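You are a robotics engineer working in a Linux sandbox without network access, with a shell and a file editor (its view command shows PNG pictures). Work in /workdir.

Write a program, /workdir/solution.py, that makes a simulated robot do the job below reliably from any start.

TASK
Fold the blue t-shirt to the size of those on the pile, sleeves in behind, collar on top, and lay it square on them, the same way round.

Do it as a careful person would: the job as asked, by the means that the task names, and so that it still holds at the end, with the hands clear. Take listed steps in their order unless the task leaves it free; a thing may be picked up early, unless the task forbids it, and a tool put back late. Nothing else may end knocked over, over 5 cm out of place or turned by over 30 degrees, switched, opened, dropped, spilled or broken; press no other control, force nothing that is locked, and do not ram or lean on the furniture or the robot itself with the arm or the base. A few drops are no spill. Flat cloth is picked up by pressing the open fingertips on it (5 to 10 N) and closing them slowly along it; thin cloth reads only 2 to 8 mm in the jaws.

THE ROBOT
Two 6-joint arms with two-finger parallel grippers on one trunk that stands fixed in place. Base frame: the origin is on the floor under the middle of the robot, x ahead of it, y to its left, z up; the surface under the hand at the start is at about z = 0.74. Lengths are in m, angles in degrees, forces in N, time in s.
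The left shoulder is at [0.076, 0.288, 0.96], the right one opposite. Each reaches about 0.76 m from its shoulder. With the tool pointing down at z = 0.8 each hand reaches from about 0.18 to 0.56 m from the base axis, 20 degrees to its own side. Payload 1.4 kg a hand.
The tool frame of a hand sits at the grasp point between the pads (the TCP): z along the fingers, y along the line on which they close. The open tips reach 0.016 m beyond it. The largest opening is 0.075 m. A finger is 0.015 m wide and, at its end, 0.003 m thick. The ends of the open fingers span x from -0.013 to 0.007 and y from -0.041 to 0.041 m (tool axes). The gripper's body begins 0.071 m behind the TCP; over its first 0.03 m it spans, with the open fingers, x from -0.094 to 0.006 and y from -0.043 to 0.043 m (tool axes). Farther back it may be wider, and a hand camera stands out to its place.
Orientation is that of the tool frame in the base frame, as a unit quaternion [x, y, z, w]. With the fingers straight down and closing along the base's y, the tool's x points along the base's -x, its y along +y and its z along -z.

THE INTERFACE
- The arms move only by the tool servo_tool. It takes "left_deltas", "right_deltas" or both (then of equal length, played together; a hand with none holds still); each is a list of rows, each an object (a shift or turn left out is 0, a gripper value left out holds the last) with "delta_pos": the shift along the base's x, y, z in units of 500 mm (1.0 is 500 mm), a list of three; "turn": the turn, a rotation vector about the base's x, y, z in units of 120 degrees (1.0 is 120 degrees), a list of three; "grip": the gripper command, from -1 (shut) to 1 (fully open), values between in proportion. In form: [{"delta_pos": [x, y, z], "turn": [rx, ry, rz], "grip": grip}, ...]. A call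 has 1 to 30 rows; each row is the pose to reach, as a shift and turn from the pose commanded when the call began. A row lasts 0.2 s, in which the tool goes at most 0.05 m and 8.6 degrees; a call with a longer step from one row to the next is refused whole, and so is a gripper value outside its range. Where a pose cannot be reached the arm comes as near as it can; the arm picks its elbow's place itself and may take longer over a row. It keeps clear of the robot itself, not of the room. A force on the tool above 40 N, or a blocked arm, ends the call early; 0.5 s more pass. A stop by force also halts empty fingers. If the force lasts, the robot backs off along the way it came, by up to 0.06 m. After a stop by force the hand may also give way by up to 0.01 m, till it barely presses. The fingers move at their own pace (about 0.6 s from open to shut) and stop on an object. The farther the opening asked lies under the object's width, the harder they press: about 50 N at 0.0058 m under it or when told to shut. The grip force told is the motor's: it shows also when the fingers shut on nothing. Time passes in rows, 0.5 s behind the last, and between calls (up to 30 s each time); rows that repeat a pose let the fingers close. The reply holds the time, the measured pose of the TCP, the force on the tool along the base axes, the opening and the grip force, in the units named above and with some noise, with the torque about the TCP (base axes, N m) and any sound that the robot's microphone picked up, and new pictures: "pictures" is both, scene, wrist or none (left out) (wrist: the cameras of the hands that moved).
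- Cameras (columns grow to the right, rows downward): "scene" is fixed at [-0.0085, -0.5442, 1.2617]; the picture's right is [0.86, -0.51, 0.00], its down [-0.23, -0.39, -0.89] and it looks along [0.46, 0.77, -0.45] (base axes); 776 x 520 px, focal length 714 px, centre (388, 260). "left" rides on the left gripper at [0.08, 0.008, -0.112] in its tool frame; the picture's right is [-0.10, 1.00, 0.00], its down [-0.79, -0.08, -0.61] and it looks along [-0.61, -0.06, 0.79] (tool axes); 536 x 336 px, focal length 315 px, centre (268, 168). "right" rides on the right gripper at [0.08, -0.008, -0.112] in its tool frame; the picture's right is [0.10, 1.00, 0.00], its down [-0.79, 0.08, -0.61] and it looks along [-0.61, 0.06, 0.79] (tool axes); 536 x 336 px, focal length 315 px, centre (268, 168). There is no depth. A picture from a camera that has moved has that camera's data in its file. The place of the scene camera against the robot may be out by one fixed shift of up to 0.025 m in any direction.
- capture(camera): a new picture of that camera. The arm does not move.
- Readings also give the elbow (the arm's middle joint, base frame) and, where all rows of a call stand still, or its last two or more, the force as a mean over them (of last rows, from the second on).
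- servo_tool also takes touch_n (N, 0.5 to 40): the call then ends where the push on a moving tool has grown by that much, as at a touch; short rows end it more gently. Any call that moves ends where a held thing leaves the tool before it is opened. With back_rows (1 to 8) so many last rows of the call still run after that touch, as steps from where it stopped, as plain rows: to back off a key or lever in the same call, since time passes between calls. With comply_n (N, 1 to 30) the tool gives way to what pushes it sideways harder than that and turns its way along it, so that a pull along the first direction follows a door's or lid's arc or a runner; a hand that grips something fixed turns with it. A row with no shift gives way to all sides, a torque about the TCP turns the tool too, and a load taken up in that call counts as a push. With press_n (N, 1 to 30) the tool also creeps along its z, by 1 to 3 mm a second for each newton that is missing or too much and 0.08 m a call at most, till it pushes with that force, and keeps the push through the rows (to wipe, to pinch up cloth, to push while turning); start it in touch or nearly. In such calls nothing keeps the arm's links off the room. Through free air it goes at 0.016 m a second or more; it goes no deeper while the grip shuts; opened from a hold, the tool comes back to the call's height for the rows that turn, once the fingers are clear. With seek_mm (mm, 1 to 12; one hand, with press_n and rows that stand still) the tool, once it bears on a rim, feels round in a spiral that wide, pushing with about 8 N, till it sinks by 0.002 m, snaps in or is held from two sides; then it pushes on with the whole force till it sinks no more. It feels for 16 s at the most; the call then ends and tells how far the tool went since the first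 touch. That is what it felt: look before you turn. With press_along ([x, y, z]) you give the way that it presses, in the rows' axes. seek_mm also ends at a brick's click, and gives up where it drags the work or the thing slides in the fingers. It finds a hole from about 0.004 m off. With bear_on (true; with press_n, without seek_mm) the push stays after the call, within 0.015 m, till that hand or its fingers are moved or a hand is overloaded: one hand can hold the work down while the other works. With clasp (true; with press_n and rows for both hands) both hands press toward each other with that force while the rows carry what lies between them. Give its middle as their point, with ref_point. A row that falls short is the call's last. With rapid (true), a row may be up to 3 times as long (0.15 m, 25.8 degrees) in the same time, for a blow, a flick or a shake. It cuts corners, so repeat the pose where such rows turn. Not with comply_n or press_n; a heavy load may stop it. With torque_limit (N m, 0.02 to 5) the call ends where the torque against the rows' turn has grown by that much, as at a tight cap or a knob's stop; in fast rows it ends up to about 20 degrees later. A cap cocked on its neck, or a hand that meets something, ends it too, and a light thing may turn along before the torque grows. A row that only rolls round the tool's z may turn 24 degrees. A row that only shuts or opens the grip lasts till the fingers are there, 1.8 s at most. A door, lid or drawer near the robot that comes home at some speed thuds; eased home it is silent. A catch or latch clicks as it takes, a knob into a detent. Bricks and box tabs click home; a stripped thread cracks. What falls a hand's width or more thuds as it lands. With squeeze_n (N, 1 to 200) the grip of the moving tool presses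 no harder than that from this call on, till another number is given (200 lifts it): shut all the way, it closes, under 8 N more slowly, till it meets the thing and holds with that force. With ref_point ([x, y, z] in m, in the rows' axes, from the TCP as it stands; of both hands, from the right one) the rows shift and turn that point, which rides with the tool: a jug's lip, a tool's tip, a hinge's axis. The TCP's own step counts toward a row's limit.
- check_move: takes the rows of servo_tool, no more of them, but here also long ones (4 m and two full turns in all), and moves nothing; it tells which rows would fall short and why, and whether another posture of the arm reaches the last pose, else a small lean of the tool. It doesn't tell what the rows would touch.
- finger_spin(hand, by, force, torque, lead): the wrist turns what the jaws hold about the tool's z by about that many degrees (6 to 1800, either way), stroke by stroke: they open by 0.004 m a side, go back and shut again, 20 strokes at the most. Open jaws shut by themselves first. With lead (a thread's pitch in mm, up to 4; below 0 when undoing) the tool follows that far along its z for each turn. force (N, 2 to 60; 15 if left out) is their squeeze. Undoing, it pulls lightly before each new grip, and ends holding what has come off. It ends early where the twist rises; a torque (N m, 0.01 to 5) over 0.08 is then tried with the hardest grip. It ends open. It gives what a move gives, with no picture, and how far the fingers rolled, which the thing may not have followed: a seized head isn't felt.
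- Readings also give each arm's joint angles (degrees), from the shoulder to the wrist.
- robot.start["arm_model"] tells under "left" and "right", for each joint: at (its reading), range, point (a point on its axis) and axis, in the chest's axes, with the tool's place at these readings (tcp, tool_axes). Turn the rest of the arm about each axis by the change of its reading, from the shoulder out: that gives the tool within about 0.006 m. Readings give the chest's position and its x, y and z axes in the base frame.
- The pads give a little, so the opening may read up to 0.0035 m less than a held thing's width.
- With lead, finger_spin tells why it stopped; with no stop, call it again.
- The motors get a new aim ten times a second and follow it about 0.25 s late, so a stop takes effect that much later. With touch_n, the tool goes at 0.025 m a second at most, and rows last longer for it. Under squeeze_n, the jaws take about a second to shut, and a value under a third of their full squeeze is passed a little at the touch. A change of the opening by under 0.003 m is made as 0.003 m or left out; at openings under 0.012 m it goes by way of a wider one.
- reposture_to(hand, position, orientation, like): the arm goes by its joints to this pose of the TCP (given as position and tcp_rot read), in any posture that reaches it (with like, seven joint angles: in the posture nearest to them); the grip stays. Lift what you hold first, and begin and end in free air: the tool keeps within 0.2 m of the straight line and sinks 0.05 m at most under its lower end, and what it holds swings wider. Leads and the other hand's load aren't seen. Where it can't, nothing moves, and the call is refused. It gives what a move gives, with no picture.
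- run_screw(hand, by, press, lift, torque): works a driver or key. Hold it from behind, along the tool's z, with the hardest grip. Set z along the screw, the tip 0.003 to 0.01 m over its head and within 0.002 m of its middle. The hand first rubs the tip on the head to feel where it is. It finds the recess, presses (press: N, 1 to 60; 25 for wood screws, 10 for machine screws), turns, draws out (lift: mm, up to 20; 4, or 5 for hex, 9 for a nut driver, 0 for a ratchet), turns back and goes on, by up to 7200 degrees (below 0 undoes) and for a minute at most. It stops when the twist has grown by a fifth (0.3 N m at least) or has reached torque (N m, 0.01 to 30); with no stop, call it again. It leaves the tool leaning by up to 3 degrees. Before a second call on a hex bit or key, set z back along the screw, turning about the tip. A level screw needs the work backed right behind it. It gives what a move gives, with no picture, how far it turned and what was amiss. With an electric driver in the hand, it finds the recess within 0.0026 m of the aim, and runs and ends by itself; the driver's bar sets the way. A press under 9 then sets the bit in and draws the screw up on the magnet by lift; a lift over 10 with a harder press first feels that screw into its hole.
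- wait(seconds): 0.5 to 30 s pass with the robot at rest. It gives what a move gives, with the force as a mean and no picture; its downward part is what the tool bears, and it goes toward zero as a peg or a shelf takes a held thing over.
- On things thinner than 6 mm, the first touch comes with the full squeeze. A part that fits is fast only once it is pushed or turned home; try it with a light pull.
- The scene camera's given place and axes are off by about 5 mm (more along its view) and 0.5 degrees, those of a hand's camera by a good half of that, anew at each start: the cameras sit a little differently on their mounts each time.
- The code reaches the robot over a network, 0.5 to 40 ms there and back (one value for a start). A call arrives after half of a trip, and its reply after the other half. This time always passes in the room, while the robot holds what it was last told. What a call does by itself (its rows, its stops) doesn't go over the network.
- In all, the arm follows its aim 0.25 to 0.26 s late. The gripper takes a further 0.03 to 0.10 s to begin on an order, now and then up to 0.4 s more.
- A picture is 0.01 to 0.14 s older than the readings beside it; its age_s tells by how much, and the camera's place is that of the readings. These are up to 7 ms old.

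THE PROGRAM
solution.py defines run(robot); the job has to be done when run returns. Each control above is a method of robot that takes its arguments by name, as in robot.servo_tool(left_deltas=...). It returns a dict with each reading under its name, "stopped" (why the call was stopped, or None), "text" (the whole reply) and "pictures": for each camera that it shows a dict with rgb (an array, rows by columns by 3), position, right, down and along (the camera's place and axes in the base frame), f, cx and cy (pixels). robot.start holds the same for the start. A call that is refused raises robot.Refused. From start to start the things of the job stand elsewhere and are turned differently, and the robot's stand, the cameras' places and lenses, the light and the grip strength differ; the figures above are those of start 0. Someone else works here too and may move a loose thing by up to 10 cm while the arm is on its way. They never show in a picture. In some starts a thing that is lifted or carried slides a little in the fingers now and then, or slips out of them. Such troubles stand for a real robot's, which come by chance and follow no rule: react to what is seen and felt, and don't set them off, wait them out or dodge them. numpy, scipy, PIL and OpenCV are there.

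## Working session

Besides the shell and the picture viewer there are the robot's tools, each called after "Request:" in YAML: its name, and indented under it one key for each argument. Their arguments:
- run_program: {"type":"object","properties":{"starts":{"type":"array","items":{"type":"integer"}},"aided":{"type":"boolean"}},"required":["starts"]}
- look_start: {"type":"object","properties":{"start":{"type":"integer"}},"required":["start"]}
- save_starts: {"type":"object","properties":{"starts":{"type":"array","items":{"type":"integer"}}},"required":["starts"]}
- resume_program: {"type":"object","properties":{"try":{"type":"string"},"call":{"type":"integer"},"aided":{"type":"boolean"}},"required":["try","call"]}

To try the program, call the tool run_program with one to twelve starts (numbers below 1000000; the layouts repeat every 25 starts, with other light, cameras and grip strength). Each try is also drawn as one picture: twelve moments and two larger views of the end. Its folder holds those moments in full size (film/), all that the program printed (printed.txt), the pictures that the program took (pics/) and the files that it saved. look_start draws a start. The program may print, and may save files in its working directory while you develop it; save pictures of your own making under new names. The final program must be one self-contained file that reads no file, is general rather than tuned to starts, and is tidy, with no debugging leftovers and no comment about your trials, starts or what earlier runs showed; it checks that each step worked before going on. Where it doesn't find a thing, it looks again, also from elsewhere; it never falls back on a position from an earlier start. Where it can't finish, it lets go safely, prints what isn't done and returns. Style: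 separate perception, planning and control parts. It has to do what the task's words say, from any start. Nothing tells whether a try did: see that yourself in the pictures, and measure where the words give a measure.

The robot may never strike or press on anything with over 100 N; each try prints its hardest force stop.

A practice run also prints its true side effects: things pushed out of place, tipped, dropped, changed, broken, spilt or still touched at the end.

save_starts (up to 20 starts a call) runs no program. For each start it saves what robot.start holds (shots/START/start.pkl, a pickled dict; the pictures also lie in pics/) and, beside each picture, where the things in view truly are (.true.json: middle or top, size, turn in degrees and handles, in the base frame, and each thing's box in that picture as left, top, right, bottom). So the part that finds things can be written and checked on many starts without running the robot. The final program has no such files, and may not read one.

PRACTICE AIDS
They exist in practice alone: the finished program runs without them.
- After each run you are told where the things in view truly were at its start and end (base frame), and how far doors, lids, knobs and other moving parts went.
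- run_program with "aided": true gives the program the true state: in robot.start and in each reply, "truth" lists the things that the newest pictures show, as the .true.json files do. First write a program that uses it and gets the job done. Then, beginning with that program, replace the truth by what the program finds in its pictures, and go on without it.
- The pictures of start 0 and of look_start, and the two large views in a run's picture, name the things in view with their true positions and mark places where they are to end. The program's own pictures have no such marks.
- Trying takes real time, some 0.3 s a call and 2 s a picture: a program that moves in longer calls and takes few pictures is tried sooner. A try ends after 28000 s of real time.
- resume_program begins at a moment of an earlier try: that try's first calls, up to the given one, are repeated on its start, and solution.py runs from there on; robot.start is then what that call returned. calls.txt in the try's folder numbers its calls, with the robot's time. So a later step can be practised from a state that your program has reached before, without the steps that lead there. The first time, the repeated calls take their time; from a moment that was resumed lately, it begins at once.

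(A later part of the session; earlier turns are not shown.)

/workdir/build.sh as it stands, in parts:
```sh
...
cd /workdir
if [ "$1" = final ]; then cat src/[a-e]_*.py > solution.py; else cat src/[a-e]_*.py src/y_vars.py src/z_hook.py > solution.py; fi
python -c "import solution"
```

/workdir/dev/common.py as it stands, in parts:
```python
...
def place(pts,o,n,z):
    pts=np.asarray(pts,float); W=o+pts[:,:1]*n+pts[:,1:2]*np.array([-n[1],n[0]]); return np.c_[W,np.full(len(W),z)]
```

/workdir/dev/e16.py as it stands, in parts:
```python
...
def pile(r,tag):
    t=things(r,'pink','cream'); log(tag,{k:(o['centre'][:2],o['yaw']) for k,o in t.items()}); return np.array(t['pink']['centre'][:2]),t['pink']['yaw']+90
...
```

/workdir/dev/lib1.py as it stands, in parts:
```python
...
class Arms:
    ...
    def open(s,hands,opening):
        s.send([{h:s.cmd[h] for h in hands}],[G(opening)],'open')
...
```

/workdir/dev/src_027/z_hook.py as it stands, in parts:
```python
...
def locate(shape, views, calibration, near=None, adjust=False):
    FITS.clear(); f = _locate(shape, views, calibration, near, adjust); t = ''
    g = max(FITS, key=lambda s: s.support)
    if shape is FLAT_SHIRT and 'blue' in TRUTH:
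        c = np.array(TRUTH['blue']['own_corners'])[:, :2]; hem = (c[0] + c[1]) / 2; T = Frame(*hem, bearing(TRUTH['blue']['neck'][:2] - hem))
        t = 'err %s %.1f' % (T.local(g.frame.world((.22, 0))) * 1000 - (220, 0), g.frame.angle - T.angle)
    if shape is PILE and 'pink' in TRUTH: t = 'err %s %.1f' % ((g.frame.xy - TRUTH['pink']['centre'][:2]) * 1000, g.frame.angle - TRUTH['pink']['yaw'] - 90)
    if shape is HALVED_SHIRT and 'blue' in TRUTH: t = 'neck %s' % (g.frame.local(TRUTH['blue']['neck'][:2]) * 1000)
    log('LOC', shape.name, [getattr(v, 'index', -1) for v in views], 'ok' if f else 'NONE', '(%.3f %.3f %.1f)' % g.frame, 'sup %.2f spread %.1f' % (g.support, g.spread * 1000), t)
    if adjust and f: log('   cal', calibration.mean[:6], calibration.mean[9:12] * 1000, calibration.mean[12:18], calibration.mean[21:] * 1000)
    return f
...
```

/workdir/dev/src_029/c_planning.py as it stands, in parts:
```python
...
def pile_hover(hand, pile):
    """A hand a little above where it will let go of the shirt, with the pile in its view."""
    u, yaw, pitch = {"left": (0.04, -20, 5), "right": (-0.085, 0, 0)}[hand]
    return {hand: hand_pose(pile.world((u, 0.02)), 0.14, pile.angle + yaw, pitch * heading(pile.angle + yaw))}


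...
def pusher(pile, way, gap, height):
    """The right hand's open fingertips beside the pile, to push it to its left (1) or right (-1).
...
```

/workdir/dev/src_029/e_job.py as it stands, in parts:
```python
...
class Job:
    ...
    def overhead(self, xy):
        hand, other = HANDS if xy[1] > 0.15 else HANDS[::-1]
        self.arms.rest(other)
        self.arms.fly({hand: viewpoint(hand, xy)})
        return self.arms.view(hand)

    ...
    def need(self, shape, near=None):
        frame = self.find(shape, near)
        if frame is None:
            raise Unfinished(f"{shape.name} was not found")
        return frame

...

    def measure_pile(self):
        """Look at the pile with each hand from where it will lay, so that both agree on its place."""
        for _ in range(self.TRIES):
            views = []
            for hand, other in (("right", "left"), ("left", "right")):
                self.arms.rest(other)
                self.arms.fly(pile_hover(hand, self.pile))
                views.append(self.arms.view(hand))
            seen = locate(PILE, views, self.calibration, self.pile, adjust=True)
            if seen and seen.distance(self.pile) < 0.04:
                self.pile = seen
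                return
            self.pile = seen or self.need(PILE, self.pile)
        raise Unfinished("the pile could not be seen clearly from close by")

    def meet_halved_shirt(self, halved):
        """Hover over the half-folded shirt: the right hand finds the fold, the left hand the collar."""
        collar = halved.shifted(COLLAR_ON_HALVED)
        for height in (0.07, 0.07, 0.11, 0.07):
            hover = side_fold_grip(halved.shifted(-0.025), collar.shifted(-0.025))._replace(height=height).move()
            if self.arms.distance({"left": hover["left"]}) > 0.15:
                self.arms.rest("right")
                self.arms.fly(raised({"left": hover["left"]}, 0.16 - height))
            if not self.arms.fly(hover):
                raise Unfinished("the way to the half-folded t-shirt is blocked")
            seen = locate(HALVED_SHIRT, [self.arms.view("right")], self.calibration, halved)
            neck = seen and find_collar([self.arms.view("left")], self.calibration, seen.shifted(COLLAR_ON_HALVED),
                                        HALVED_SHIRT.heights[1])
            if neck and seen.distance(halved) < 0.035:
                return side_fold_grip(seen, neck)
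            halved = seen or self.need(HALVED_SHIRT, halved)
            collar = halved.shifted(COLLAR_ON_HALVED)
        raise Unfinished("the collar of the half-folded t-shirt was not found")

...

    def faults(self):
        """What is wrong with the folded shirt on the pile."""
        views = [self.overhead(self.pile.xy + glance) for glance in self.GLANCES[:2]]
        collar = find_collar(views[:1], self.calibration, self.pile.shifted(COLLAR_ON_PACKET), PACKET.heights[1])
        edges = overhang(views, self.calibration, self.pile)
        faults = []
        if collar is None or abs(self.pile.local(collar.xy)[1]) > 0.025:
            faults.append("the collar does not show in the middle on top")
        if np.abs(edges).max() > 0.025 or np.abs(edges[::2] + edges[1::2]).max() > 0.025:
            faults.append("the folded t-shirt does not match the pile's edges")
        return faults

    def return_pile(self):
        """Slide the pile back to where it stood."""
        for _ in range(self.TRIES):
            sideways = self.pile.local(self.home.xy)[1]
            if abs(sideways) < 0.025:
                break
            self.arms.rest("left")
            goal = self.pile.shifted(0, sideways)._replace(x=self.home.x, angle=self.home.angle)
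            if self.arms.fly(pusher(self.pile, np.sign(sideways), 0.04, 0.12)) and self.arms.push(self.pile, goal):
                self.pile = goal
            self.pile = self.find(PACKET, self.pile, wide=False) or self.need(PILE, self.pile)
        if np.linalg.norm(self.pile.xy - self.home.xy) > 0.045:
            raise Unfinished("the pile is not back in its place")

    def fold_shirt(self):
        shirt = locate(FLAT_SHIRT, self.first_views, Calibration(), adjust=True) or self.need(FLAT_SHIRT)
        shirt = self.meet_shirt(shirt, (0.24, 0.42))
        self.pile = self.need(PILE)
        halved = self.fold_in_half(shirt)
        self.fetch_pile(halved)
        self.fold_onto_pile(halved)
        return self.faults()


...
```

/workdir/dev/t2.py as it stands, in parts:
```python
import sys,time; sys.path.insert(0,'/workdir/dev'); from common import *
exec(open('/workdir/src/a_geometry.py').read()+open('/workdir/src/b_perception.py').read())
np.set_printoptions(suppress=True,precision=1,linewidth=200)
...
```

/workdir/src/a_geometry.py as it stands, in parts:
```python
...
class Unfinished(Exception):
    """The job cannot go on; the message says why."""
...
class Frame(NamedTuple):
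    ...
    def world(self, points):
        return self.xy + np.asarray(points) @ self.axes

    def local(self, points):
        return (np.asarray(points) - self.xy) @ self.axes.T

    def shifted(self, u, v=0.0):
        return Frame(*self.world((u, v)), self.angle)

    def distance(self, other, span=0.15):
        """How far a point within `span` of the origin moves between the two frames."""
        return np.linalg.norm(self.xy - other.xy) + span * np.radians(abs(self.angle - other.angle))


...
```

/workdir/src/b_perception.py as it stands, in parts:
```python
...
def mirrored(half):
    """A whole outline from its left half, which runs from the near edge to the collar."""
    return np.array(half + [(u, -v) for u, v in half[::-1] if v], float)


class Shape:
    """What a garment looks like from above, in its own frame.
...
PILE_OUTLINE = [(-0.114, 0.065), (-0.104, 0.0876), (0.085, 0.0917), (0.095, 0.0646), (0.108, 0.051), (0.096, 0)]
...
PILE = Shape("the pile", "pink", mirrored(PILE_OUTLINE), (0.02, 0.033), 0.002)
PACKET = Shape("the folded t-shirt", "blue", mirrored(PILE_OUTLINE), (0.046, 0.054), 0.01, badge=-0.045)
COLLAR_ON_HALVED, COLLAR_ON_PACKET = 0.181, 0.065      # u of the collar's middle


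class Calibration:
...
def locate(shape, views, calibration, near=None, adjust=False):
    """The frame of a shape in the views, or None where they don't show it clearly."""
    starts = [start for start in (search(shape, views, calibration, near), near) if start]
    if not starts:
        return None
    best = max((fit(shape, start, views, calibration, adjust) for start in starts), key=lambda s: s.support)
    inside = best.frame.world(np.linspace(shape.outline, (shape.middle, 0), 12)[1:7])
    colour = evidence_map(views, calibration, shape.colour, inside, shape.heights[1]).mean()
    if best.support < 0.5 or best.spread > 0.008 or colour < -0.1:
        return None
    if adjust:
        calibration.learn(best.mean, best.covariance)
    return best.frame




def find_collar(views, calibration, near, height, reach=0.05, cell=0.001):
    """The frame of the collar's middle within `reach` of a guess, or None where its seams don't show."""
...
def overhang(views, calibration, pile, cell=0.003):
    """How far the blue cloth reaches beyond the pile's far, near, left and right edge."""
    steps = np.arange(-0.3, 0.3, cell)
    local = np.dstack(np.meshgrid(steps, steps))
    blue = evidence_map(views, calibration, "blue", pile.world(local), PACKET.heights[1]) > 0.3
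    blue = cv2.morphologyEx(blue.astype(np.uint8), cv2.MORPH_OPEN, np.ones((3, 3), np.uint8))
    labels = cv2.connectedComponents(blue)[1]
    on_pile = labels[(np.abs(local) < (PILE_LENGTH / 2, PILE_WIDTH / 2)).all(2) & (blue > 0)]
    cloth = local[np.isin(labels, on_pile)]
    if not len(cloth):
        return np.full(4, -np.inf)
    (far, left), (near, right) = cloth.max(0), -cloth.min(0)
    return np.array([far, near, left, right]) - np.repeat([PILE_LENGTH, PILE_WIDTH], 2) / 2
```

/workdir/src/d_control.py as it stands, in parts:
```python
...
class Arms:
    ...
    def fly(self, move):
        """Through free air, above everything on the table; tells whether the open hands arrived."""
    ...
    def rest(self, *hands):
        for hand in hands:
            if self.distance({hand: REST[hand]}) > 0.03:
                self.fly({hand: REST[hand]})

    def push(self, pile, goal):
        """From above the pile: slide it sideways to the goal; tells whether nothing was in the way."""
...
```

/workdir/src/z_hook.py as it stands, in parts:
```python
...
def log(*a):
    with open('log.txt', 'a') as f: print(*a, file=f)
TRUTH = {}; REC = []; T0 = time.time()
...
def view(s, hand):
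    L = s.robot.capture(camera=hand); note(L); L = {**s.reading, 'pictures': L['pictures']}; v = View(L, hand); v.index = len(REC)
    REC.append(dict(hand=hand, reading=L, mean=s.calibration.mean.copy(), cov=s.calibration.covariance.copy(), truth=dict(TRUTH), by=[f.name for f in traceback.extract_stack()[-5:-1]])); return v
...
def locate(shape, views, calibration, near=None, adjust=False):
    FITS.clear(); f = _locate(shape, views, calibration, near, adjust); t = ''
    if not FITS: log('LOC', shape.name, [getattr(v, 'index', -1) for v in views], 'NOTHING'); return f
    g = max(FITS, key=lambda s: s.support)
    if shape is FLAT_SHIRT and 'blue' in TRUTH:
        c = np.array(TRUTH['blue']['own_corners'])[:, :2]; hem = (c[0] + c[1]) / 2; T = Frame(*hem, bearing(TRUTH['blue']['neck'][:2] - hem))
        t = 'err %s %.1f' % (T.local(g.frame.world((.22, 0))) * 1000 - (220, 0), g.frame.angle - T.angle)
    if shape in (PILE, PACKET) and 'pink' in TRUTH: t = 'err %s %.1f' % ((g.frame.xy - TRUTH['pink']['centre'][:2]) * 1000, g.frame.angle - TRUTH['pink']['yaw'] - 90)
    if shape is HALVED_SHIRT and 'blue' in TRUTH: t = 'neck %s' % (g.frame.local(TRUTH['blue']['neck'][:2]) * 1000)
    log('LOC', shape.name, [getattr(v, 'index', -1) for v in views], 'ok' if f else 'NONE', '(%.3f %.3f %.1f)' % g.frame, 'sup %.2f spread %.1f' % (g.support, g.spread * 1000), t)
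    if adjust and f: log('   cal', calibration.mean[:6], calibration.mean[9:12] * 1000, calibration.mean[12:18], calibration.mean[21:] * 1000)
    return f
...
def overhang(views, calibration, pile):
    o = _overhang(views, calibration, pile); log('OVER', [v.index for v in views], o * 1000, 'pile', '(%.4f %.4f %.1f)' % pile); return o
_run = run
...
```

```bash
cd /workdir; python - <<'E'
def sub(path, a, b):
    s=open(path).read(); assert s.count(a)==1,(path,a,s.count(a)); open(path,'w').write(s.replace(a,b))
b='src/b_perception.py'; e='src/e_job.py'
sub(b,'''PACKET = Shape("the folded t-shirt", "blue", mirrored(PILE_OUTLINE), (0.046, 0.054), 0.01, badge=-0.045)
COLLAR_ON_HALVED, COLLAR_ON_PACKET = 0.181, 0.065      # u of the collar's middle
''','''COLLAR_ON_HALVED, COLLAR_ON_PACKET = 0.181, 0.065      # u of the collar's middle
PACKET_HEIGHT = 0.056                                  # the folded shirt's edge on the pile
''')
sub(b,'''pile.world(local), PACKET.heights[1]) > 0.3''','''pile.world(local), PACKET_HEIGHT) > 0.3''')
sub(b,'''    return best.frame



''','''    return best.frame

''')
sub(b,'''    if not len(cloth):
        return np.full(4, -np.inf)
''','''    if not len(cloth):
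        return None
''')
sub(b,'''"""How far the blue cloth reaches beyond the pile's far, near, left and right edge."""''','''"""How far the blue cloth on the pile reaches beyond its far, near, left and right edge, or None."""''')
s=open(e).read()
i=s.index('    def measure_pile(self):'); j=s.index('    def meet_halved_shirt')
s=s[:i]+'''    def pile_views(self):
        """A picture of the pile by each hand, from where it lays the shirt down."""
        views = []
        for hand, other in (("right", "left"), ("left", "right")):
            self.arms.rest(other)
            self.arms.fly(pile_hover(hand, self.pile))
            views.append(self.arms.view(hand))
        return views

    def measure_pile(self):
        """Locate the pile with both hands at once, so that they agree on its place."""
        for _ in range(self.TRIES):
            seen = locate(PILE, self.pile_views(), self.calibration, self.pile, adjust=True)
            if seen and seen.distance(self.pile) < 0.04:
                self.pile = seen
                return
            self.pile = seen or self.need(PILE, self.pile)
        raise Unfinished("the pile could not be seen clearly from close by")

'''+s[j:]
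i=s.index('    def faults(self):'); j=s.index('    def fold_shirt(self):')
s=s[:i]+'''    def faults(self):
        """What is wrong with the folded shirt on the pile."""
        views = self.pile_views()
        collar = find_collar(views[1:], self.calibration, self.pile.shifted(COLLAR_ON_PACKET), PACKET_HEIGHT)
        edges = overhang(views, self.calibration, self.pile)
        faults = []
        if collar is None or abs(self.pile.local(collar.xy)[1]) > 0.025:
            faults.append("the collar does not show in the middle on top")
        if edges is None or np.abs(edges).max() > 0.025 or np.abs(edges[::2] + edges[1::2]).max() > 0.025:
            faults.append("the folded t-shirt does not match the pile's edges")
        return faults

    def spot_pile(self):
        """Where the pile is now; once the shirt hides it, the shirt shows its place."""
        for glance in self.GLANCES:
            views = [self.overhead(self.pile.xy + glance)]
            edges = overhang(views, self.calibration, self.pile)
            if edges is not None and np.abs(edges[::2] + edges[1::2]).max() < 0.05:
                return self.pile.shifted(*(edges[::2] - edges[1::2]) / 2)
        return self.need(PILE, self.pile)

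    def return_pile(self):
        """Slide the pile back to where it stood."""
        for _ in range(self.TRIES):
            sideways = self.pile.local(self.home.xy)[1]
            if abs(sideways) < 0.04:
                return
            self.arms.rest("left")
            goal = self.pile.shifted(0, sideways)._replace(x=self.home.x, angle=self.home.angle)
            if self.arms.fly(pusher(self.pile, np.sign(sideways), 0.04, 0.12)) and self.arms.push(self.pile, goal):
                self.pile = goal
            self.pile = self.spot_pile()
        raise Unfinished("the pile is not back in its place")

'''+s[j:]
open(e,'w').write(s)
sub('src/z_hook.py',"if shape in (PILE, PACKET) and","if shape is PILE and")
sub('src/z_hook.py',"log('OVER', [v.index for v in views], o * 1000, 'pile', '(%.4f %.4f %.1f)' % pile); return o",
"""log('OVER', [v.index for v in views], None if o is None else o * 1000, 'pile', '(%.4f %.4f %.1f)' % pile, 'true', TRUTH.get('pink', {}).get('centre')); return o""")
E
cat > src/y_vars.py <<'E'
VARS={s: dict(skew=k, u=u) for ss,k,u in (((53,1012,13,4),0.0,-0.008),((15,7,14,1034),0.012,-0.008)) for s in ss}
E
./build.sh; python dev/fake.py 0 3 13 15 2>&1 | tail -20
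```

```text
Done: the t-shirt lies folded on the pile.
0 49 calls [ 0.327 -0.485  1.   ] [ 0.43 -0.06 50.  ] [ 0.322 -0.177  1.   ]
Done: the t-shirt lies folded on the pile.
3 49 calls [ 0.377 -0.335  1.   ] [ 0.42 -0.01 50.  ] [ 0.374 -0.185  1.   ]
Done: the t-shirt lies folded on the pile.
13 50 calls [ 0.427 -0.385  1.   ] [ 0.42  0.03 50.  ] [ 0.423 -0.184  1.   ]
Done: the t-shirt lies folded on the pile.
15 49 calls [ 0.327 -0.535  1.   ] [ 0.43 -0.06 50.  ] [ 0.321 -0.177  1.   ]
```

Request:
run_program:
  starts: [53,1012,13,4,15,7,14,1034]
  aided: true

```text
start 53: the program ran to its end; ended at 156 s after 68 calls; force stops 0; side effects: none; picture: runs/031_start53/film.png
truly, at the start (base frame, m): blue t-shirt middle [0.513, 0.104, 0.742], its own corners (two of the hem, then the upper outer ends) [[0.233, 0.159, 0.742], [0.371, -0.144, 0.742], [0.722, -0.078, 0.743], [0.512, 0.381, 0.743]], the middle of its top edge [0.697, 0.188, 0.742], 100% lying open; folded pink t-shirt middle [0.377, -0.335, 0.771], turned -89.0 degrees; folded cream t-shirt middle [0.387, -0.331, 0.75], turned -91.0 degrees; red oak leaf middle [0.332, 0.52, 0.753], turned -90.0 degrees; leaf rest middle [0.375, 0.52, 0.746], turned -90.0 degrees; green salal leaf middle [0.247, 0.52, 0.753], turned -90.0 degrees; yellow beech leaf middle [0.417, 0.52, 0.753], turned -90.0 degrees; press lid middle [0.502, 0.52, 0.758], turned -90.0 degrees
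truly, at the end (base frame, m): blue t-shirt middle [0.368, -0.327, 0.793], its own corners (two of the hem, then the upper outer ends) [[0.456, -0.306, 0.783], [0.452, -0.358, 0.783], [0.407, -0.329, 0.784], [0.362, -0.366, 0.798]], the middle of its top edge [0.484, -0.312, 0.783], 30% lying open; folded pink t-shirt middle [0.375, -0.336, 0.771], turned -88.0 degrees; folded cream t-shirt middle [0.386, -0.335, 0.75], turned -90.0 degrees; green salal leaf middle [0.247, 0.52, 0.753], turned -90.0 degrees; red oak leaf middle [0.332, 0.52, 0.753], turned -90.0 degrees; leaf rest middle [0.375, 0.52, 0.746], turned -90.0 degrees
Not done: the collar does not show in the middle on top; the folded t-shirt does not match the pile's edges

start 1012: the program ran to its end; ended at 179 s after 94 calls; force stops 0; side effects: none; picture: runs/031_start1012/film.png
truly, at the start (base frame, m): blue t-shirt middle [0.417, -0.05, 0.742], its own corners (two of the hem, then the upper outer ends) [[0.173, 0.097, 0.742], [0.2, -0.235, 0.742], [0.552, -0.293, 0.743], [0.511, 0.21, 0.743]], the middle of its top edge [0.619, -0.034, 0.742], 100% lying open; folded pink t-shirt middle [0.327, -0.435, 0.771], turned -89.0 degrees; folded cream t-shirt middle [0.337, -0.431, 0.75], turned -91.0 degrees; leaf rest middle [0.325, 0.42, 0.746], turned -90.0 degrees; yellow beech leaf middle [0.367, 0.42, 0.753], turned -90.0 degrees; press lid middle [0.452, 0.42, 0.758], turned -90.0 degrees
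truly, at the end (base frame, m): blue t-shirt middle [0.424, 0.066, 0.768], its own corners (two of the hem, then the upper outer ends) [[0.469, 0.149, 0.77], [0.467, 0.142, 0.742], [0.447, 0.07, 0.741], [0.391, 0.106, 0.741]], the middle of its top edge [0.493, 0.154, 0.759], 17% lying open; folded pink t-shirt middle [0.333, -0.43, 0.771], turned -90.0 degrees; red oak leaf middle [0.282, 0.42, 0.753], turned -90.0 degrees; green salal leaf middle [0.197, 0.42, 0.753], turned -90.0 degrees; leaf rest middle [0.325, 0.42, 0.746], turned -90.0 degrees; folded cream t-shirt middle [0.345, -0.432, 0.75], turned -89.0 degrees; yellow beech leaf middle [0.367, 0.42, 0.753], turned -90.0 degrees; press lid middle [0.452, 0.42, 0.758], turned -90.0 degrees
Not done: the t-shirt is not folded on the pile: the half-folded t-shirt was not found

start 13: the program ran to its end; ended at 166 s after 67 calls; force stops 0; side effects: none; picture: runs/031_start13/film.png
truly, at the start (base frame, m): blue t-shirt middle [0.505, 0.073, 0.742], its own corners (two of the hem, then the upper outer ends) [[0.252, 0.205, 0.742], [0.299, -0.124, 0.742], [0.654, -0.161, 0.743], [0.583, 0.339, 0.743]], the middle of its top edge [0.706, 0.102, 0.742], 100% lying open; folded pink t-shirt middle [0.427, -0.385, 0.771], turned -89.0 degrees; folded cream t-shirt middle [0.437, -0.38, 0.75], turned -91.0 degrees; green salal leaf middle [0.297, 0.47, 0.753], turned -90.0 degrees; red oak leaf middle [0.382, 0.47, 0.753], turned -90.0 degrees; leaf rest middle [0.424, 0.47, 0.746], turned -90.0 degrees; yellow beech leaf middle [0.467, 0.47, 0.753], turned -90.0 degrees
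truly, at the end (base frame, m): blue t-shirt middle [0.408, -0.375, 0.79], its own corners (two of the hem, then the upper outer ends) [[0.517, -0.341, 0.783], [0.48, -0.405, 0.783], [0.425, -0.39, 0.783], [0.424, -0.422, 0.792]], the middle of its top edge [0.523, -0.354, 0.791], 33% lying open; green salal leaf middle [0.297, 0.47, 0.753], turned -90.0 degrees; folded pink t-shirt middle [0.427, -0.375, 0.771], turned -87.0 degrees; red oak leaf middle [0.382, 0.47, 0.753], turned -90.0 degrees; folded cream t-shirt middle [0.44, -0.373, 0.75], turned -89.0 degrees; leaf rest middle [0.424, 0.47, 0.746], turned -90.0 degrees
Not done: the folded t-shirt does not match the pile's edges

start 4: the program ran to its end; ended at 161 s after 71 calls; force stops 0; side effects: none; picture: runs/031_start4/film.png
truly, at the start (base frame, m): blue t-shirt middle [0.426, 0.023, 0.742], its own corners (two of the hem, then the upper outer ends) [[0.194, 0.189, 0.742], [0.195, -0.144, 0.742], [0.541, -0.229, 0.743], [0.54, 0.276, 0.743]], the middle of its top edge [0.629, 0.023, 0.742], 100% lying open; folded pink t-shirt middle [0.327, -0.435, 0.771], turned -89.0 degrees; folded cream t-shirt middle [0.337, -0.431, 0.75], turned -91.0 degrees; leaf rest middle [0.325, 0.42, 0.746], turned -90.0 degrees; yellow beech leaf middle [0.367, 0.42, 0.753], turned -90.0 degrees
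truly, at the end (base frame, m): blue t-shirt middle [0.325, -0.433, 0.792], its own corners (two of the hem, then the upper outer ends) [[0.423, -0.422, 0.783], [0.411, -0.476, 0.783], [0.352, -0.43, 0.783], [0.331, -0.472, 0.794]], the middle of its top edge [0.442, -0.421, 0.79], 31% lying open; folded pink t-shirt middle [0.335, -0.426, 0.771], turned -90.0 degrees; folded cream t-shirt middle [0.346, -0.427, 0.75], turned -90.0 degrees
Done: the t-shirt lies folded on the pile.

start 15: the program ran to its end; ended at 160 s after 67 calls; force stops 0; side effects: none; picture: runs/031_start15/film.png
truly, at the start (base frame, m): blue t-shirt middle [0.445, -0.135, 0.742], its own corners (two of the hem, then the upper outer ends) [[0.186, -0.016, 0.742], [0.25, -0.343, 0.742], [0.607, -0.36, 0.743], [0.508, 0.135, 0.743]], the middle of its top edge [0.644, -0.095, 0.742], 100% lying open; folded pink t-shirt middle [0.327, -0.535, 0.771], turned -89.0 degrees; folded cream t-shirt middle [0.337, -0.531, 0.75], turned -91.0 degrees; red oak leaf middle [0.282, 0.32, 0.753], turned -90.0 degrees; leaf rest middle [0.325, 0.32, 0.746], turned -90.0 degrees; yellow beech leaf middle [0.367, 0.32, 0.753], turned -90.0 degrees; green salal leaf middle [0.197, 0.32, 0.753], turned -90.0 degrees; press lid middle [0.452, 0.32, 0.758], turned -90.0 degrees
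truly, at the end (base frame, m): blue t-shirt middle [0.317, -0.532, 0.793], its own corners (two of the hem, then the upper outer ends) [[0.413, -0.512, 0.783], [0.403, -0.567, 0.783], [0.346, -0.533, 0.782], [0.336, -0.574, 0.793]], the middle of its top edge [0.43, -0.52, 0.784], 31% lying open; red oak leaf middle [0.282, 0.32, 0.753], turned -90.0 degrees; green salal leaf middle [0.197, 0.32, 0.753], turned -90.0 degrees; leaf rest middle [0.325, 0.32, 0.746], turned -90.0 degrees; yellow beech leaf middle [0.367, 0.32, 0.753], turned -90.0 degrees; press lid middle [0.452, 0.32, 0.758], turned -90.0 degrees
Not done: the folded t-shirt does not match the pile's edges

start 7: the program ran to its end; ended at 161 s after 74 calls; force stops 1, the hardest at 40 N; side effects: none; picture: runs/031_start7/film.png
truly, at the start (base frame, m): blue t-shirt middle [0.431, -0.103, 0.742], its own corners (two of the hem, then the upper outer ends) [[0.182, 0.036, 0.742], [0.22, -0.295, 0.742], [0.574, -0.341, 0.743], [0.516, 0.16, 0.743]], the middle of its top edge [0.633, -0.08, 0.742], 100% lying open; folded pink t-shirt middle [0.377, -0.485, 0.771], turned -89.0 degrees; folded cream t-shirt middle [0.387, -0.481, 0.75], turned -91.0 degrees; green salal leaf middle [0.247, 0.37, 0.753], turned -90.0 degrees; red oak leaf middle [0.332, 0.37, 0.753], turned -90.0 degrees; leaf rest middle [0.375, 0.37, 0.746], turned -90.0 degrees; yellow beech leaf middle [0.417, 0.37, 0.753], turned -90.0 degrees; press lid middle [0.502, 0.37, 0.758], turned -90.0 degrees
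truly, at the end (base frame, m): blue t-shirt middle [0.372, -0.464, 0.792], its own corners (two of the hem, then the upper outer ends) [[0.464, -0.432, 0.783], [0.468, -0.523, 0.783], [0.398, -0.478, 0.782], [0.38, -0.51, 0.799]], the middle of its top edge [0.485, -0.433, 0.785], 32% lying open; green salal leaf middle [0.247, 0.37, 0.753], turned -90.0 degrees; red oak leaf middle [0.332, 0.37, 0.753], turned -90.0 degrees; leaf rest middle [0.375, 0.37, 0.746], turned -90.0 degrees; folded cream t-shirt middle [0.391, -0.467, 0.75], turned -90.0 degrees
Not done: the collar does not show in the middle on top; the folded t-shirt does not match the pile's edges

start 14: the program ran to its end; ended at 158 s after 77 calls; force stops 2, the hardest at 40 N; side effects: none; picture: runs/031_start14/film.png
truly, at the start (base frame, m): blue t-shirt middle [0.524, 0.033, 0.742], its own corners (two of the hem, then the upper outer ends) [[0.298, 0.207, 0.742], [0.287, -0.126, 0.742], [0.63, -0.223, 0.743], [0.647, 0.281, 0.743]], the middle of its top edge [0.727, 0.026, 0.742], 100% lying open; red oak leaf middle [0.382, 0.47, 0.753], turned -90.0 degrees; green salal leaf middle [0.297, 0.47, 0.753], turned -90.0 degrees; folded pink t-shirt middle [0.427, -0.385, 0.771], turned -89.0 degrees; leaf rest middle [0.425, 0.47, 0.746], turned -90.0 degrees; folded cream t-shirt middle [0.437, -0.381, 0.75], turned -91.0 degrees; yellow beech leaf middle [0.467, 0.47, 0.753], turned -90.0 degrees; press lid middle [0.552, 0.47, 0.758], turned -90.0 degrees
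truly, at the end (base frame, m): blue t-shirt middle [0.403, -0.362, 0.809], its own corners (two of the hem, then the upper outer ends) [[0.466, -0.347, 0.783], [0.387, -0.313, 0.783], [0.355, -0.365, 0.783], [0.452, -0.332, 0.782]], the middle of its top edge [0.514, -0.39, 0.784], 22% lying open; green salal leaf middle [0.297, 0.47, 0.753], turned -90.0 degrees; folded pink t-shirt middle [0.434, -0.376, 0.771], turned -87.0 degrees; red oak leaf middle [0.382, 0.47, 0.753], turned -90.0 degrees; folded cream t-shirt middle [0.447, -0.375, 0.75], turned -88.0 degrees; leaf rest middle [0.425, 0.47, 0.746], turned -90.0 degrees; yellow beech leaf middle [0.467, 0.47, 0.753], turned -90.0 degrees; press lid middle [0.552, 0.47, 0.758], turned -90.0 degrees
Not done: the t-shirt is not folded on the pile: the t-shirt could not be laid down

start 1034: the program ran to its end; ended at 209 s after 90 calls; force stops 0; side effects: none; picture: runs/031_start1034/film.png
truly, at the start (base frame, m): blue t-shirt middle [0.457, 0.112, 0.742], its own corners (two of the hem, then the upper outer ends) [[0.218, 0.268, 0.742], [0.233, -0.064, 0.742], [0.583, -0.134, 0.743], [0.56, 0.37, 0.743]], the middle of its top edge [0.66, 0.122, 0.742], 100% lying open; folded pink t-shirt middle [0.377, -0.335, 0.771], turned -89.0 degrees; folded cream t-shirt middle [0.387, -0.33, 0.75], turned -91.0 degrees; leaf rest middle [0.374, 0.52, 0.746], turned -90.0 degrees; yellow beech leaf middle [0.417, 0.52, 0.753], turned -90.0 degrees; press lid middle [0.502, 0.52, 0.758], turned -90.0 degrees
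truly, at the end (base frame, m): blue t-shirt middle [0.365, -0.321, 0.794], its own corners (two of the hem, then the upper outer ends) [[0.466, -0.325, 0.783], [0.443, -0.357, 0.783], [0.374, -0.333, 0.783], [0.372, -0.371, 0.806]], the middle of its top edge [0.476, -0.329, 0.79], 29% lying open; folded pink t-shirt middle [0.372, -0.321, 0.771], turned -89.0 degrees; folded cream t-shirt middle [0.383, -0.322, 0.75], turned -91.0 degrees
Not done: the collar does not show in the middle on top; the folded t-shirt does not match the pile's edges
```

```bash
cd /workdir; python dev/fin.py 031 0,1 53 13 4 15 7 1034; for s in 1012 14; do echo == $s; cut -c1-230 runs/031_start$s/log.txt | sed -n '/measure_pile/,$p' | head -48; done
```

```text
53 corners [[-95.0, 123.0], [-87.0, -101.0], [110.0, -58.0], [107.0, 96.0]] neck [109.  20.] top 0.82 zc [0.788, 0.797, 0.806, 0.792] own z [0.783, 0.783, 0.784, 0.798]
13 corners [[-103.0, 109.0], [-120.0, -107.0], [63.0, -112.0], [101.0, 94.0]] neck [97. 15.] top 0.808 zc [0.805, 0.765, 0.787, 0.791] own z [0.783, 0.783, 0.783, 0.792]
4 corners [[-97.0, 100.0], [-107.0, -110.0], [81.0, -113.0], [108.0, 83.0]] neck [108.   5.] top 0.809 zc [0.795, 0.784, 0.799, 0.797] own z [0.783, 0.783, 0.783, 0.794]
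15 corners [[-100.0, 115.0], [-107.0, -73.0], [79.0, -110.0], [102.0, 97.0]] neck [103.  12.] top 0.832 zc [0.799, 0.819, 0.786, 0.796] own z [0.783, 0.783, 0.782, 0.793]
7 corners [[-106.0, 108.0], [-85.0, -120.0], [94.0, -94.0], [98.0, 110.0]] neck [105.  31.] top 0.817 zc [0.798, 0.771, 0.809, 0.791] own z [0.783, 0.783, 0.782, 0.798]
1034 corners [[-118.0, -68.0], [67.0, -105.0], [116.0, 75.0], [-77.0, 121.0]] neck [104.  -9.] top 0.818 zc [0.788, 0.793, 0.792, 0.802] own z [0.783, 0.783, 0.783, 0.807]
== 1012
#24 t=68 measure_pile.pile_views.fly | r [ 221. -139. 143.] e[-0. 2. 3.] 0.6d Fz 1.0 gap 0.0749 0N
#25 t=71 pile_views.rest.fly | r [ 270. -320. 240.] e[ 0. 1. -0.] 0.4d Fz -3.4 gap 0.0749 0N
#26 t=74 measure_pile.pile_views.fly | l [ 348. -133. 139.] e[ 2. -2. -0.] 1.0d Fz -1.9 gap 0.0749 0N
LOC the pile [10, 11] ok (0.308 -0.158 5.8) sup 0.68 spread 1.6 err [-1.  -3.9] 1.8
   cal [ 1.5  2.1 -1.3  3.   1.  -0.3] [-0.5  1.1  0.3] [ 0.4 -0.2 -0.4  1.6 -1.5 -1.1] [ 1.9 -0.6 -1.2]
#27 t=78 fold_onto_pile.meet_halved_shirt.fly | l [455. 98. 158.] e[-1. -2. -2.] 0.5d Fz -1.2 gap 0.0749 0N
#28 t=81 fold_onto_pile.meet_halved_shirt.fly | l [457. 97. 75.] e[ 1. -2. 5.] 0.4d Fz 0.1 gap 0.0749 0N | r [351. -11. 74.] e[0. 1. 4.] 0.3d Fz 1.3 gap 0.0749 0N
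LOC the half-folded t-shirt [12] ok (0.420 -0.067 47.7) sup 0.76 spread 6.2 neck [213.5  -9. ]
COL [13] [2. 3.] -6.0 neck [31.6 -8.7]
#29 t=82 fold.take.pinch | l [470. 123. 28.] e[ 1. -3. 5.] 0.6d Fz 1.5 gap 0.0650 0N | r [366. 5. 28.] e[-0. -4. 2.] 0.7d Fz 2.4 gap 0.0650 0N
#30 t=85 fold.take.pinch | l [464. 124. -3.] e[ 8. -8. 16.] 2.6d Fz 4.4 gap 0.0650 0N | r [368. 8. 9.] e[19. 17. 28.] 5.3d Fz 11.2 gap 0.0650 0N
#31 t=87 fold.take.pinch | l [464. 124. -5.] e[ 12. -10. 22.] 3.5d Fz 6.8 gap 0.0650 0N | r [368. 8. 10.] e[20. 17. 28.] 5.4d Fz 11.2 gap 0.0650 0N
#32 t=90 fold.take.pinch | l [464. 125. -5.] e[13. -9. 22.] 3.6d Fz 7.5 gap 0.0083 9N | r [369. 10. 9.] e[20. 19. 28.] 5.7d Fz 9.1 gap 0.0083 11N
#33 t=96 take.pinch.grip | l [464. 125. -5.] e[13. -9. 22.] 3.7d Fz 7.0 gap 0.0083 10N | r [369. 10. 9.] e[20. 19. 28.] 5.7d Fz 10.3 gap 0.0083 11N
#34 t=99 fold_onto_pile.fold.carry | l [486. 118. 355.] e[0. 0. 0.] 0.0d Fz -5.8 gap 0.0080 7N | r [368. 10. 360.] e[ 3. 3. -0.] 0.9d Fz 6.6 gap 0.0080 9N
  >> left hand out of reach, approached as far as the arm can: row 14 (row 14: joint 4 at its end (1 is at the shoulder); short by 0.011 m and 1.0 degrees)
#35 t=100 fold_onto_pile.fold.carry | l [484. 119. 355.] e[0. 0. 0.] 0.0d Fz -6.3 gap 0.0080 7N | r [369. 9. 358.] e[ 4. 2. -2.] 0.7d Fz 2.5 gap 0.0080 9N
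  >> left hand out of reach, approached as far as the arm can: row 1 (row 1: joint 4 at its end (1 is at the shoulder); short by 0.014 m and 3.0 degrees)
#36 t=101 fold_onto_pile.fold.carry | l [480. 122. 355.] e[0. 0. 0.] 0.0d Fz -8.4 gap 0.0080 8N | r [369. 9. 358.] e[ 4. 2. -2.] 0.7d Fz 2.2 gap 0.0080 9N
  >> left hand out of reach, approached as far as the arm can: row 1 (row 1: joint 4 at its end (1 is at the shoulder); short by 0.012 m and 3.0 degrees)
#37 t=101 fold_shirt.fold_onto_pile.fold | l [478. 123. 353.] e[0. 0. 0.] 0.0d Fz -0.4 gap 0.0080 8N | r [369. 9. 358.] e[ 4. 2. -2.] 0.7d Fz 1.0 gap 0.0080 9N
  >> left hand out of reach, approached as far as the arm can: row 1 (row 1: joint 4 at its end (1 is at the shoulder); short by 0.009 m and 2.0 degrees)
#38 t=105 fold_onto_pile.fold.let_go | l [461. 130. 82.] e[-17. 7. -1.] 3.7d Fz 2.0 gap 0.0080 7N | r [367. 9. 93.] e[2. 2. 4.] 0.9d Fz 1.3 gap 0.0080 9N
#39 t=106 fold.let_go.grip | l [461. 131. 81.] e[-17. 8. -2.] 3.9d Fz 0.4 gap 0.0301 0N | r [367. 8. 93.] e[2. 1. 4.] 0.9d Fz 1.4 gap 0.0301 0N
#40 t=107 fold_onto_pile.fold.let_go | l [463. 131. 135.] e[-16. 9. -8.] 4.2d Fz -2.4 gap 0.0301 0N | r [364. 6. 145.] e[-1. -1. -5.] 0.5d Fz -2.2 gap 0.0301 0N
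#41 t=110 overhead.rest.fly | l [257. 327. 237.] e[-13. 6. -4.] 3.5d Fz 1.1 gap 0.0746 0N
#42 t=114 find.overhead.fly | r [459. -28. 214.] e[-1. -1. 0.] 0.9d Fz -1.6 gap 0.0749 0N
LOC the half-folded t-shirt [14] NONE (0.423 -0.067 46.6) sup 0.13 spread 31.3 neck [209.8 101. ]
#43 t=116 find.overhead.fly | r [426. -57. 210.] e[ 1. -1. -1.] 0.5d Fz 0.8 gap 0.0749 0N
LOC the half-folded t-shirt [15] NONE (0.430 -0.065 50.2) sup 0.28 spread 13.7 neck [209.7  91.5]
#44 t=118 find.overhead.fly | r [466. -24. 215.] e[-2. 1. 1.] 0.7d Fz -1.9 gap 0.0749 0N
LOC the half-folded t-shirt [16] NONE (0.428 -0.065 46.8) sup 0.16 spread 31.4 neck [205.8 102.6]
#45 t=120 find.overhead.fly | r [467. -5. 244.] e[-0. -1. -5.] 0.7d Fz -0.0 gap 0.0749 0N
LOC the half-folded t-shirt [17] NONE (0.445 -0.042 46.7) sup 0.12 spread 32.7 neck [177.  99.]
#46 t=124 find.overhead.fly | r [ 377. -428. 210.] e[0. 2. 0.] 0.4d Fz -1.4 gap 0.0749 0N
LOC the half-folded t-shirt [18] NONE (0.419 -0.070 46.7) sup 0.00 spread 63.4 neck [215.  100.1]
#47 t=128 find.overhead.fly | r [399. -32. 211.] e[-1. -2. 0.] 0.6d Fz -1.6 gap 0.0749 0N
LOC the half-folded t-shirt [19] NONE (0.428 -0.066 49.9) sup 0.27 spread 13.3 neck [211.2  92.2]
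#48 t=130 find.overhead.fly | r [466. -22. 214.] e[-1. 2. 0.] 0.5d Fz -2.5 gap 0.0749 0N
LOC the half-folded t-shirt [20] NONE (0.428 -0.065 46.8) sup 0.16 spread 31.4 neck [205.6 102.3]
#49 t=132 find.overhead.fly | r [ 404. -228. 209.] e[ 2. 2. -1.] 0.4d Fz 0.4 gap 0.0749 0N
LOC the half-folded t-shirt [21] NONE (0.419 -0.070 46.7) sup 0.00 spread 63.4 neck [215.  100.1]
#50 t=137 overhead.rest.fly | r [ 272. -321. 240.] e[ 2. -1. -0.] 0.6d Fz 0.6 gap 0.0749 0N
#51 t=142 find.overhead.fly | l [421. 213. 209.] e[-2. 2. 0.] 0.9d Fz -1.3 gap 0.0746 0N
LOC the half-folded t-shirt [22] NONE (0.420 -0.039 28.7) sup 0.00 spread 63.4 neck [157.8 135.3]
#52 t=146 overhead.rest.fly | l [271. 324. 240.] e[1. 3. 1.] 0.9d Fz 0.8 gap 0.0746 0N
#53 t=151 find.overhead.fly | r [463. -37. 246.] e[ 0. -0. 0.] 0.7d Fz -1.4 gap 0.0749 0N
LOC the half-folded t-shirt [23] NONE (0.425 -0.033 29.0) sup 0.14 spread 32.0 neck [151.7 130.6]
== 14
#24 t=69 measure_pile.pile_views.fly | r [ 327. -159. 141.] e[0. 1. 1.] 0.3d Fz 1.1 gap 0.0751 0N
#25 t=72 pile_views.rest.fly | r [ 273. -320. 240.] e[3. 0. 0.] 0.4d Fz 0.5 gap 0.0751 0N
#26 t=76 measure_pile.pile_views.fly | l [ 454. -144. 147.] e[4. 2. 7.] 0.8d Fz -3.1 gap 0.0748 0N
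LOC the pile [10, 11] ok (0.423 -0.180 5.0) sup 0.72 spread 1.7 err [ 6.6 -7.9] -0.0
   cal [ 0.4  4.1 -5.1  7.7  1.5  1.9] [ 2.4  6.3 -2.9] [ 0.3  1.  -1.3  2.3 -2.2  0.1] [-3.4 -0.1  1.1]
#27 t=79 fold_onto_pile.meet_halved_shirt.fly | l [429. 205. 160.] e[4. 1. 1.] 0.7d Fz 1.1 gap 0.0748 0N
#28 t=83 fold_onto_pile.meet_halved_shirt.fly | l [429. 206. 73.] e[3. 1. 4.] 0.3d Fz 1.3 gap 0.0748 0N | r [324. 93. 74.] e[1. 2. 4.] 0.1d Fz 0.3 gap 0.0751 0N
LOC the half-folded t-shirt [12] ok (0.401 0.037 46.6) sup 1.00 spread 5.7 neck [210.    3.4]
COL [13] [-10.  27.] 6.0 neck [ 36.3 -27.5]
#29 t=84 fold.take.pinch | l [431. 235. 27.] e[ 3. -1. 4.] 0.9d Fz -0.7 gap 0.0650 0N | r [347. 111. 27.] e[-3. -3. 0.] 0.5d Fz 1.1 gap 0.0650 0N
#30 t=87 fold.take.pinch | l [427. 235. 1.] e[11. -4. 14.] 3.0d Fz 5.7 gap 0.0650 0N | r [346. 112. 8.] e[11. 20. 35.] 5.0d Fz 11.0 gap 0.0650 0N
#31 t=91 fold.take.pinch | l [424. 234. 2.] e[0. 0. 0.] 0.0d Fz 0.6 gap 0.0145 0N | r [346. 115. 11.] e[0. 0. 0.] 0.0d Fz 1.0 gap 0.0168 0N
  >> stopped in row 6 (right hand): the held thing left the tool; the commanded pose is now the measured one
#32 t=92 fold.take.pinch | l [424. 235. -0.] e[ 8. -4. 12.] 2.9d Fz 8.1 gap 0.0145 0N | r [346. 113. 8.] e[12. 22. 35.] 5.5d Fz 10.3 gap 0.0157 0N
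#33 t=98 take.pinch.grip | l [424. 235. 0.] e[ 8. -4. 12.] 2.9d Fz 6.8 gap 0.0029 56N | r [346. 113. 8.] e[12. 21. 35.] 5.3d Fz 12.1 gap 0.0067 30N
#34 t=99 fold.take.grip | l [424. 235. 0.] e[ 8. -4. 12.] 2.9d Fz 6.6 gap 0.0197 0N
#35 t=100 fold_onto_pile.fold.take | l [425. 237. 27.] e[-3. 1. -6.] 0.6d Fz -1.6 gap 0.0200 0N
#36 t=101 fold.take.pinch | l [429. 237. 24.] e[1. 1. 0.] 0.7d Fz 1.2 gap 0.0653 0N
#37 t=104 fold.take.pinch | l [427. 235. 3.] e[13. -4. 18.] 3.2d Fz 8.6 gap 0.0653 0N
#38 t=108 fold.take.pinch | l [425. 233. 1.] e[11. -6. 16.] 3.5d Fz 7.5 gap 0.0075 0N
#39 t=109 take.pinch.grip | l [425. 233. 1.] e[11. -6. 16.] 3.5d Fz 7.9 gap 0.0029 44N
#40 t=110 fold.take.grip | l [425. 233. 1.] e[11. -6. 16.] 3.5d Fz 8.1 gap 0.0200 0N
#41 t=111 fold_onto_pile.fold.take | l [426. 236. 27.] e[-2. 0. -6.] 0.7d Fz -1.5 gap 0.0200 0N
#42 t=112 fold.take.pinch | l [430. 236. 24.] e[ 2. -0. 1.] 0.7d Fz 1.5 gap 0.0647 0N
#43 t=115 fold.take.pinch | l [427. 232. 1.] e[15. -7. 18.] 4.0d Fz 9.2 gap 0.0647 0N
#44 t=119 fold.take.pinch | l [425. 232. 0.] e[13. -7. 17.] 4.2d Fz 8.3 gap 0.0075 0N
#45 t=120 take.pinch.grip | l [425. 232. 1.] e[13. -7. 17.] 4.1d Fz 8.4 gap 0.0029 43N
#46 t=126 fold_onto_pile.fold.carry | l [ 495. -146. 358.] e[ -1. -1. -11.] 1.2d Fz -1.5 gap 0.0029 42N | r [ 355. -161. 398.] e[ 5. -0. -4.] 0.8d Fz 1.9 gap 0.0061 28N
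#47 t=127 fold_onto_pile.fold.carry | l [ 495. -146. 358.] e[ -1. -1. -11.] 1.2d Fz -1.0 gap 0.0029 42N | r [ 355. -161. 398.] e[ 5. -1. -4.] 0.8d Fz 1.4 gap 0.0061 27N
#48 t=128 fold_onto_pile.fold.carry | l [ 496. -147. 372.] e[0. 0. 0.] 0.0d Fz 1.2 gap 0.0029 42N | r [ 351. -162. 388.] e[ 1. -2. -4.] 0.6d Fz -2.5 gap 0.0061 28N
  >> left hand out of reach, approached as far as the arm can: row 1 (row 1: the arm is stretched; short by 0.008 m and 2.0 degrees)
#49 t=129 fold_onto_pile.fold.carry | l [ 493. -146. 355.] e[0. 0. 0.] 0.0d Fz -0.7 gap 0.0029 42N | r [ 351. -162. 388.] e[ 1. -2. -4.] 0.6d Fz 0.3 gap 0.0061 27N
  >> left hand out of reach, approached as far as the arm can: row 1 (row 1: the arm is stretched; short by 0.009 m and 2.0 degrees)
#50 t=130 fold_onto_pile.fold.carry | l [ 487. -142. 324.] e[0. 0. 0.] 0.0d Fz 0.0 gap 0.0029 43N | r [ 350. -164. 379.] e[0. 0. 0.] 0.0d Fz -2.9 gap 0.0061 27N
  >> left hand out of reach, approached as far as the arm can: row 1 (row 1: the arm is stretched; short by 0.006 m and 2.0 degrees)
  >> stopped in row 2 (left hand): the force on the tool passed its limit at 40 N (the readings are from after the stop); the commanded pose is now the measured one
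#51 t=131 fold_shirt.fold_onto_pile.fold | l [ 481. -146. 297.] e[0. 0. 0.] 0.0d Fz 3.5 gap 0.0029 42N | r [ 355. -171. 368.] e[0. 0. 0.] 0.0d Fz -4.5 gap 0.0061 27N
  >> left hand out of reach, approached as far as the arm can: row 1 (row 1: the arm is stretched; short by 0.015 m and 2.0 degrees)
  >> stopped in row 2 (left hand): the force on the tool passed its limit at 40 N (the readings are from after the stop); the commanded pose is now the measured one
#52 t=134 let_go | l [ 486. -148. 91.] e[ 4. -2. 8.] 1.1d Fz 1.5 gap 0.0029 42N | r [ 355. -171. 158.] e[0. 1. 5.] 0.9d Fz 2.1 gap 0.0061 27N
#53 t=135 let_go.grip | l [ 487. -149. 91.] e[ 5. -2. 9.] 1.3d Fz 2.0 gap 0.0299 0N | r [ 352. -171. 154.] e[-3. 0. 2.] 0.5d Fz 0.1 gap 0.0302 0N
#54 t=136 let_go | l [ 485. -144. 137.] e[ 3. 2. -6.] 1.0d Fz -2.1 gap 0.0299 0N | r [ 352. -171. 211.] e[-3. 1. -1.] 0.3d Fz -1.9 gap 0.0302 0N
#55 t=140 return_pile.rest.fly | l [278. 322. 238.] e[ 7. 1. -1.] 1.3d Fz 1.0 gap 0.0745 0N
#56 t=145 return_pile.fly | r [413. -41. 126.] e[-2. 0. 6.] 0.6d Fz -1.7 gap 0.0751 0N
#57 t=146 return_pile.push | r [415. -37. 37.] e[1. 4. 7.] 0.6d Fz -0.4 gap 0.0751 0N
#58 t=147 return_pile.push | r [415. -38. 18.] e[0. 4. 7.] 0.6d Fz 2.0 gap 0.0751 0N
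#59 t=151 return_pile.push | r [ 415. -284. 10.] e[-1. 7. -1.] 1.4d Fz -1.0 gap 0.0751 0N
#60 t=152 return_pile.push | r [ 412. -265. 159.] e[-2. 1. -2.] 1.1d Fz -2.5 gap 0.0751 0N
```

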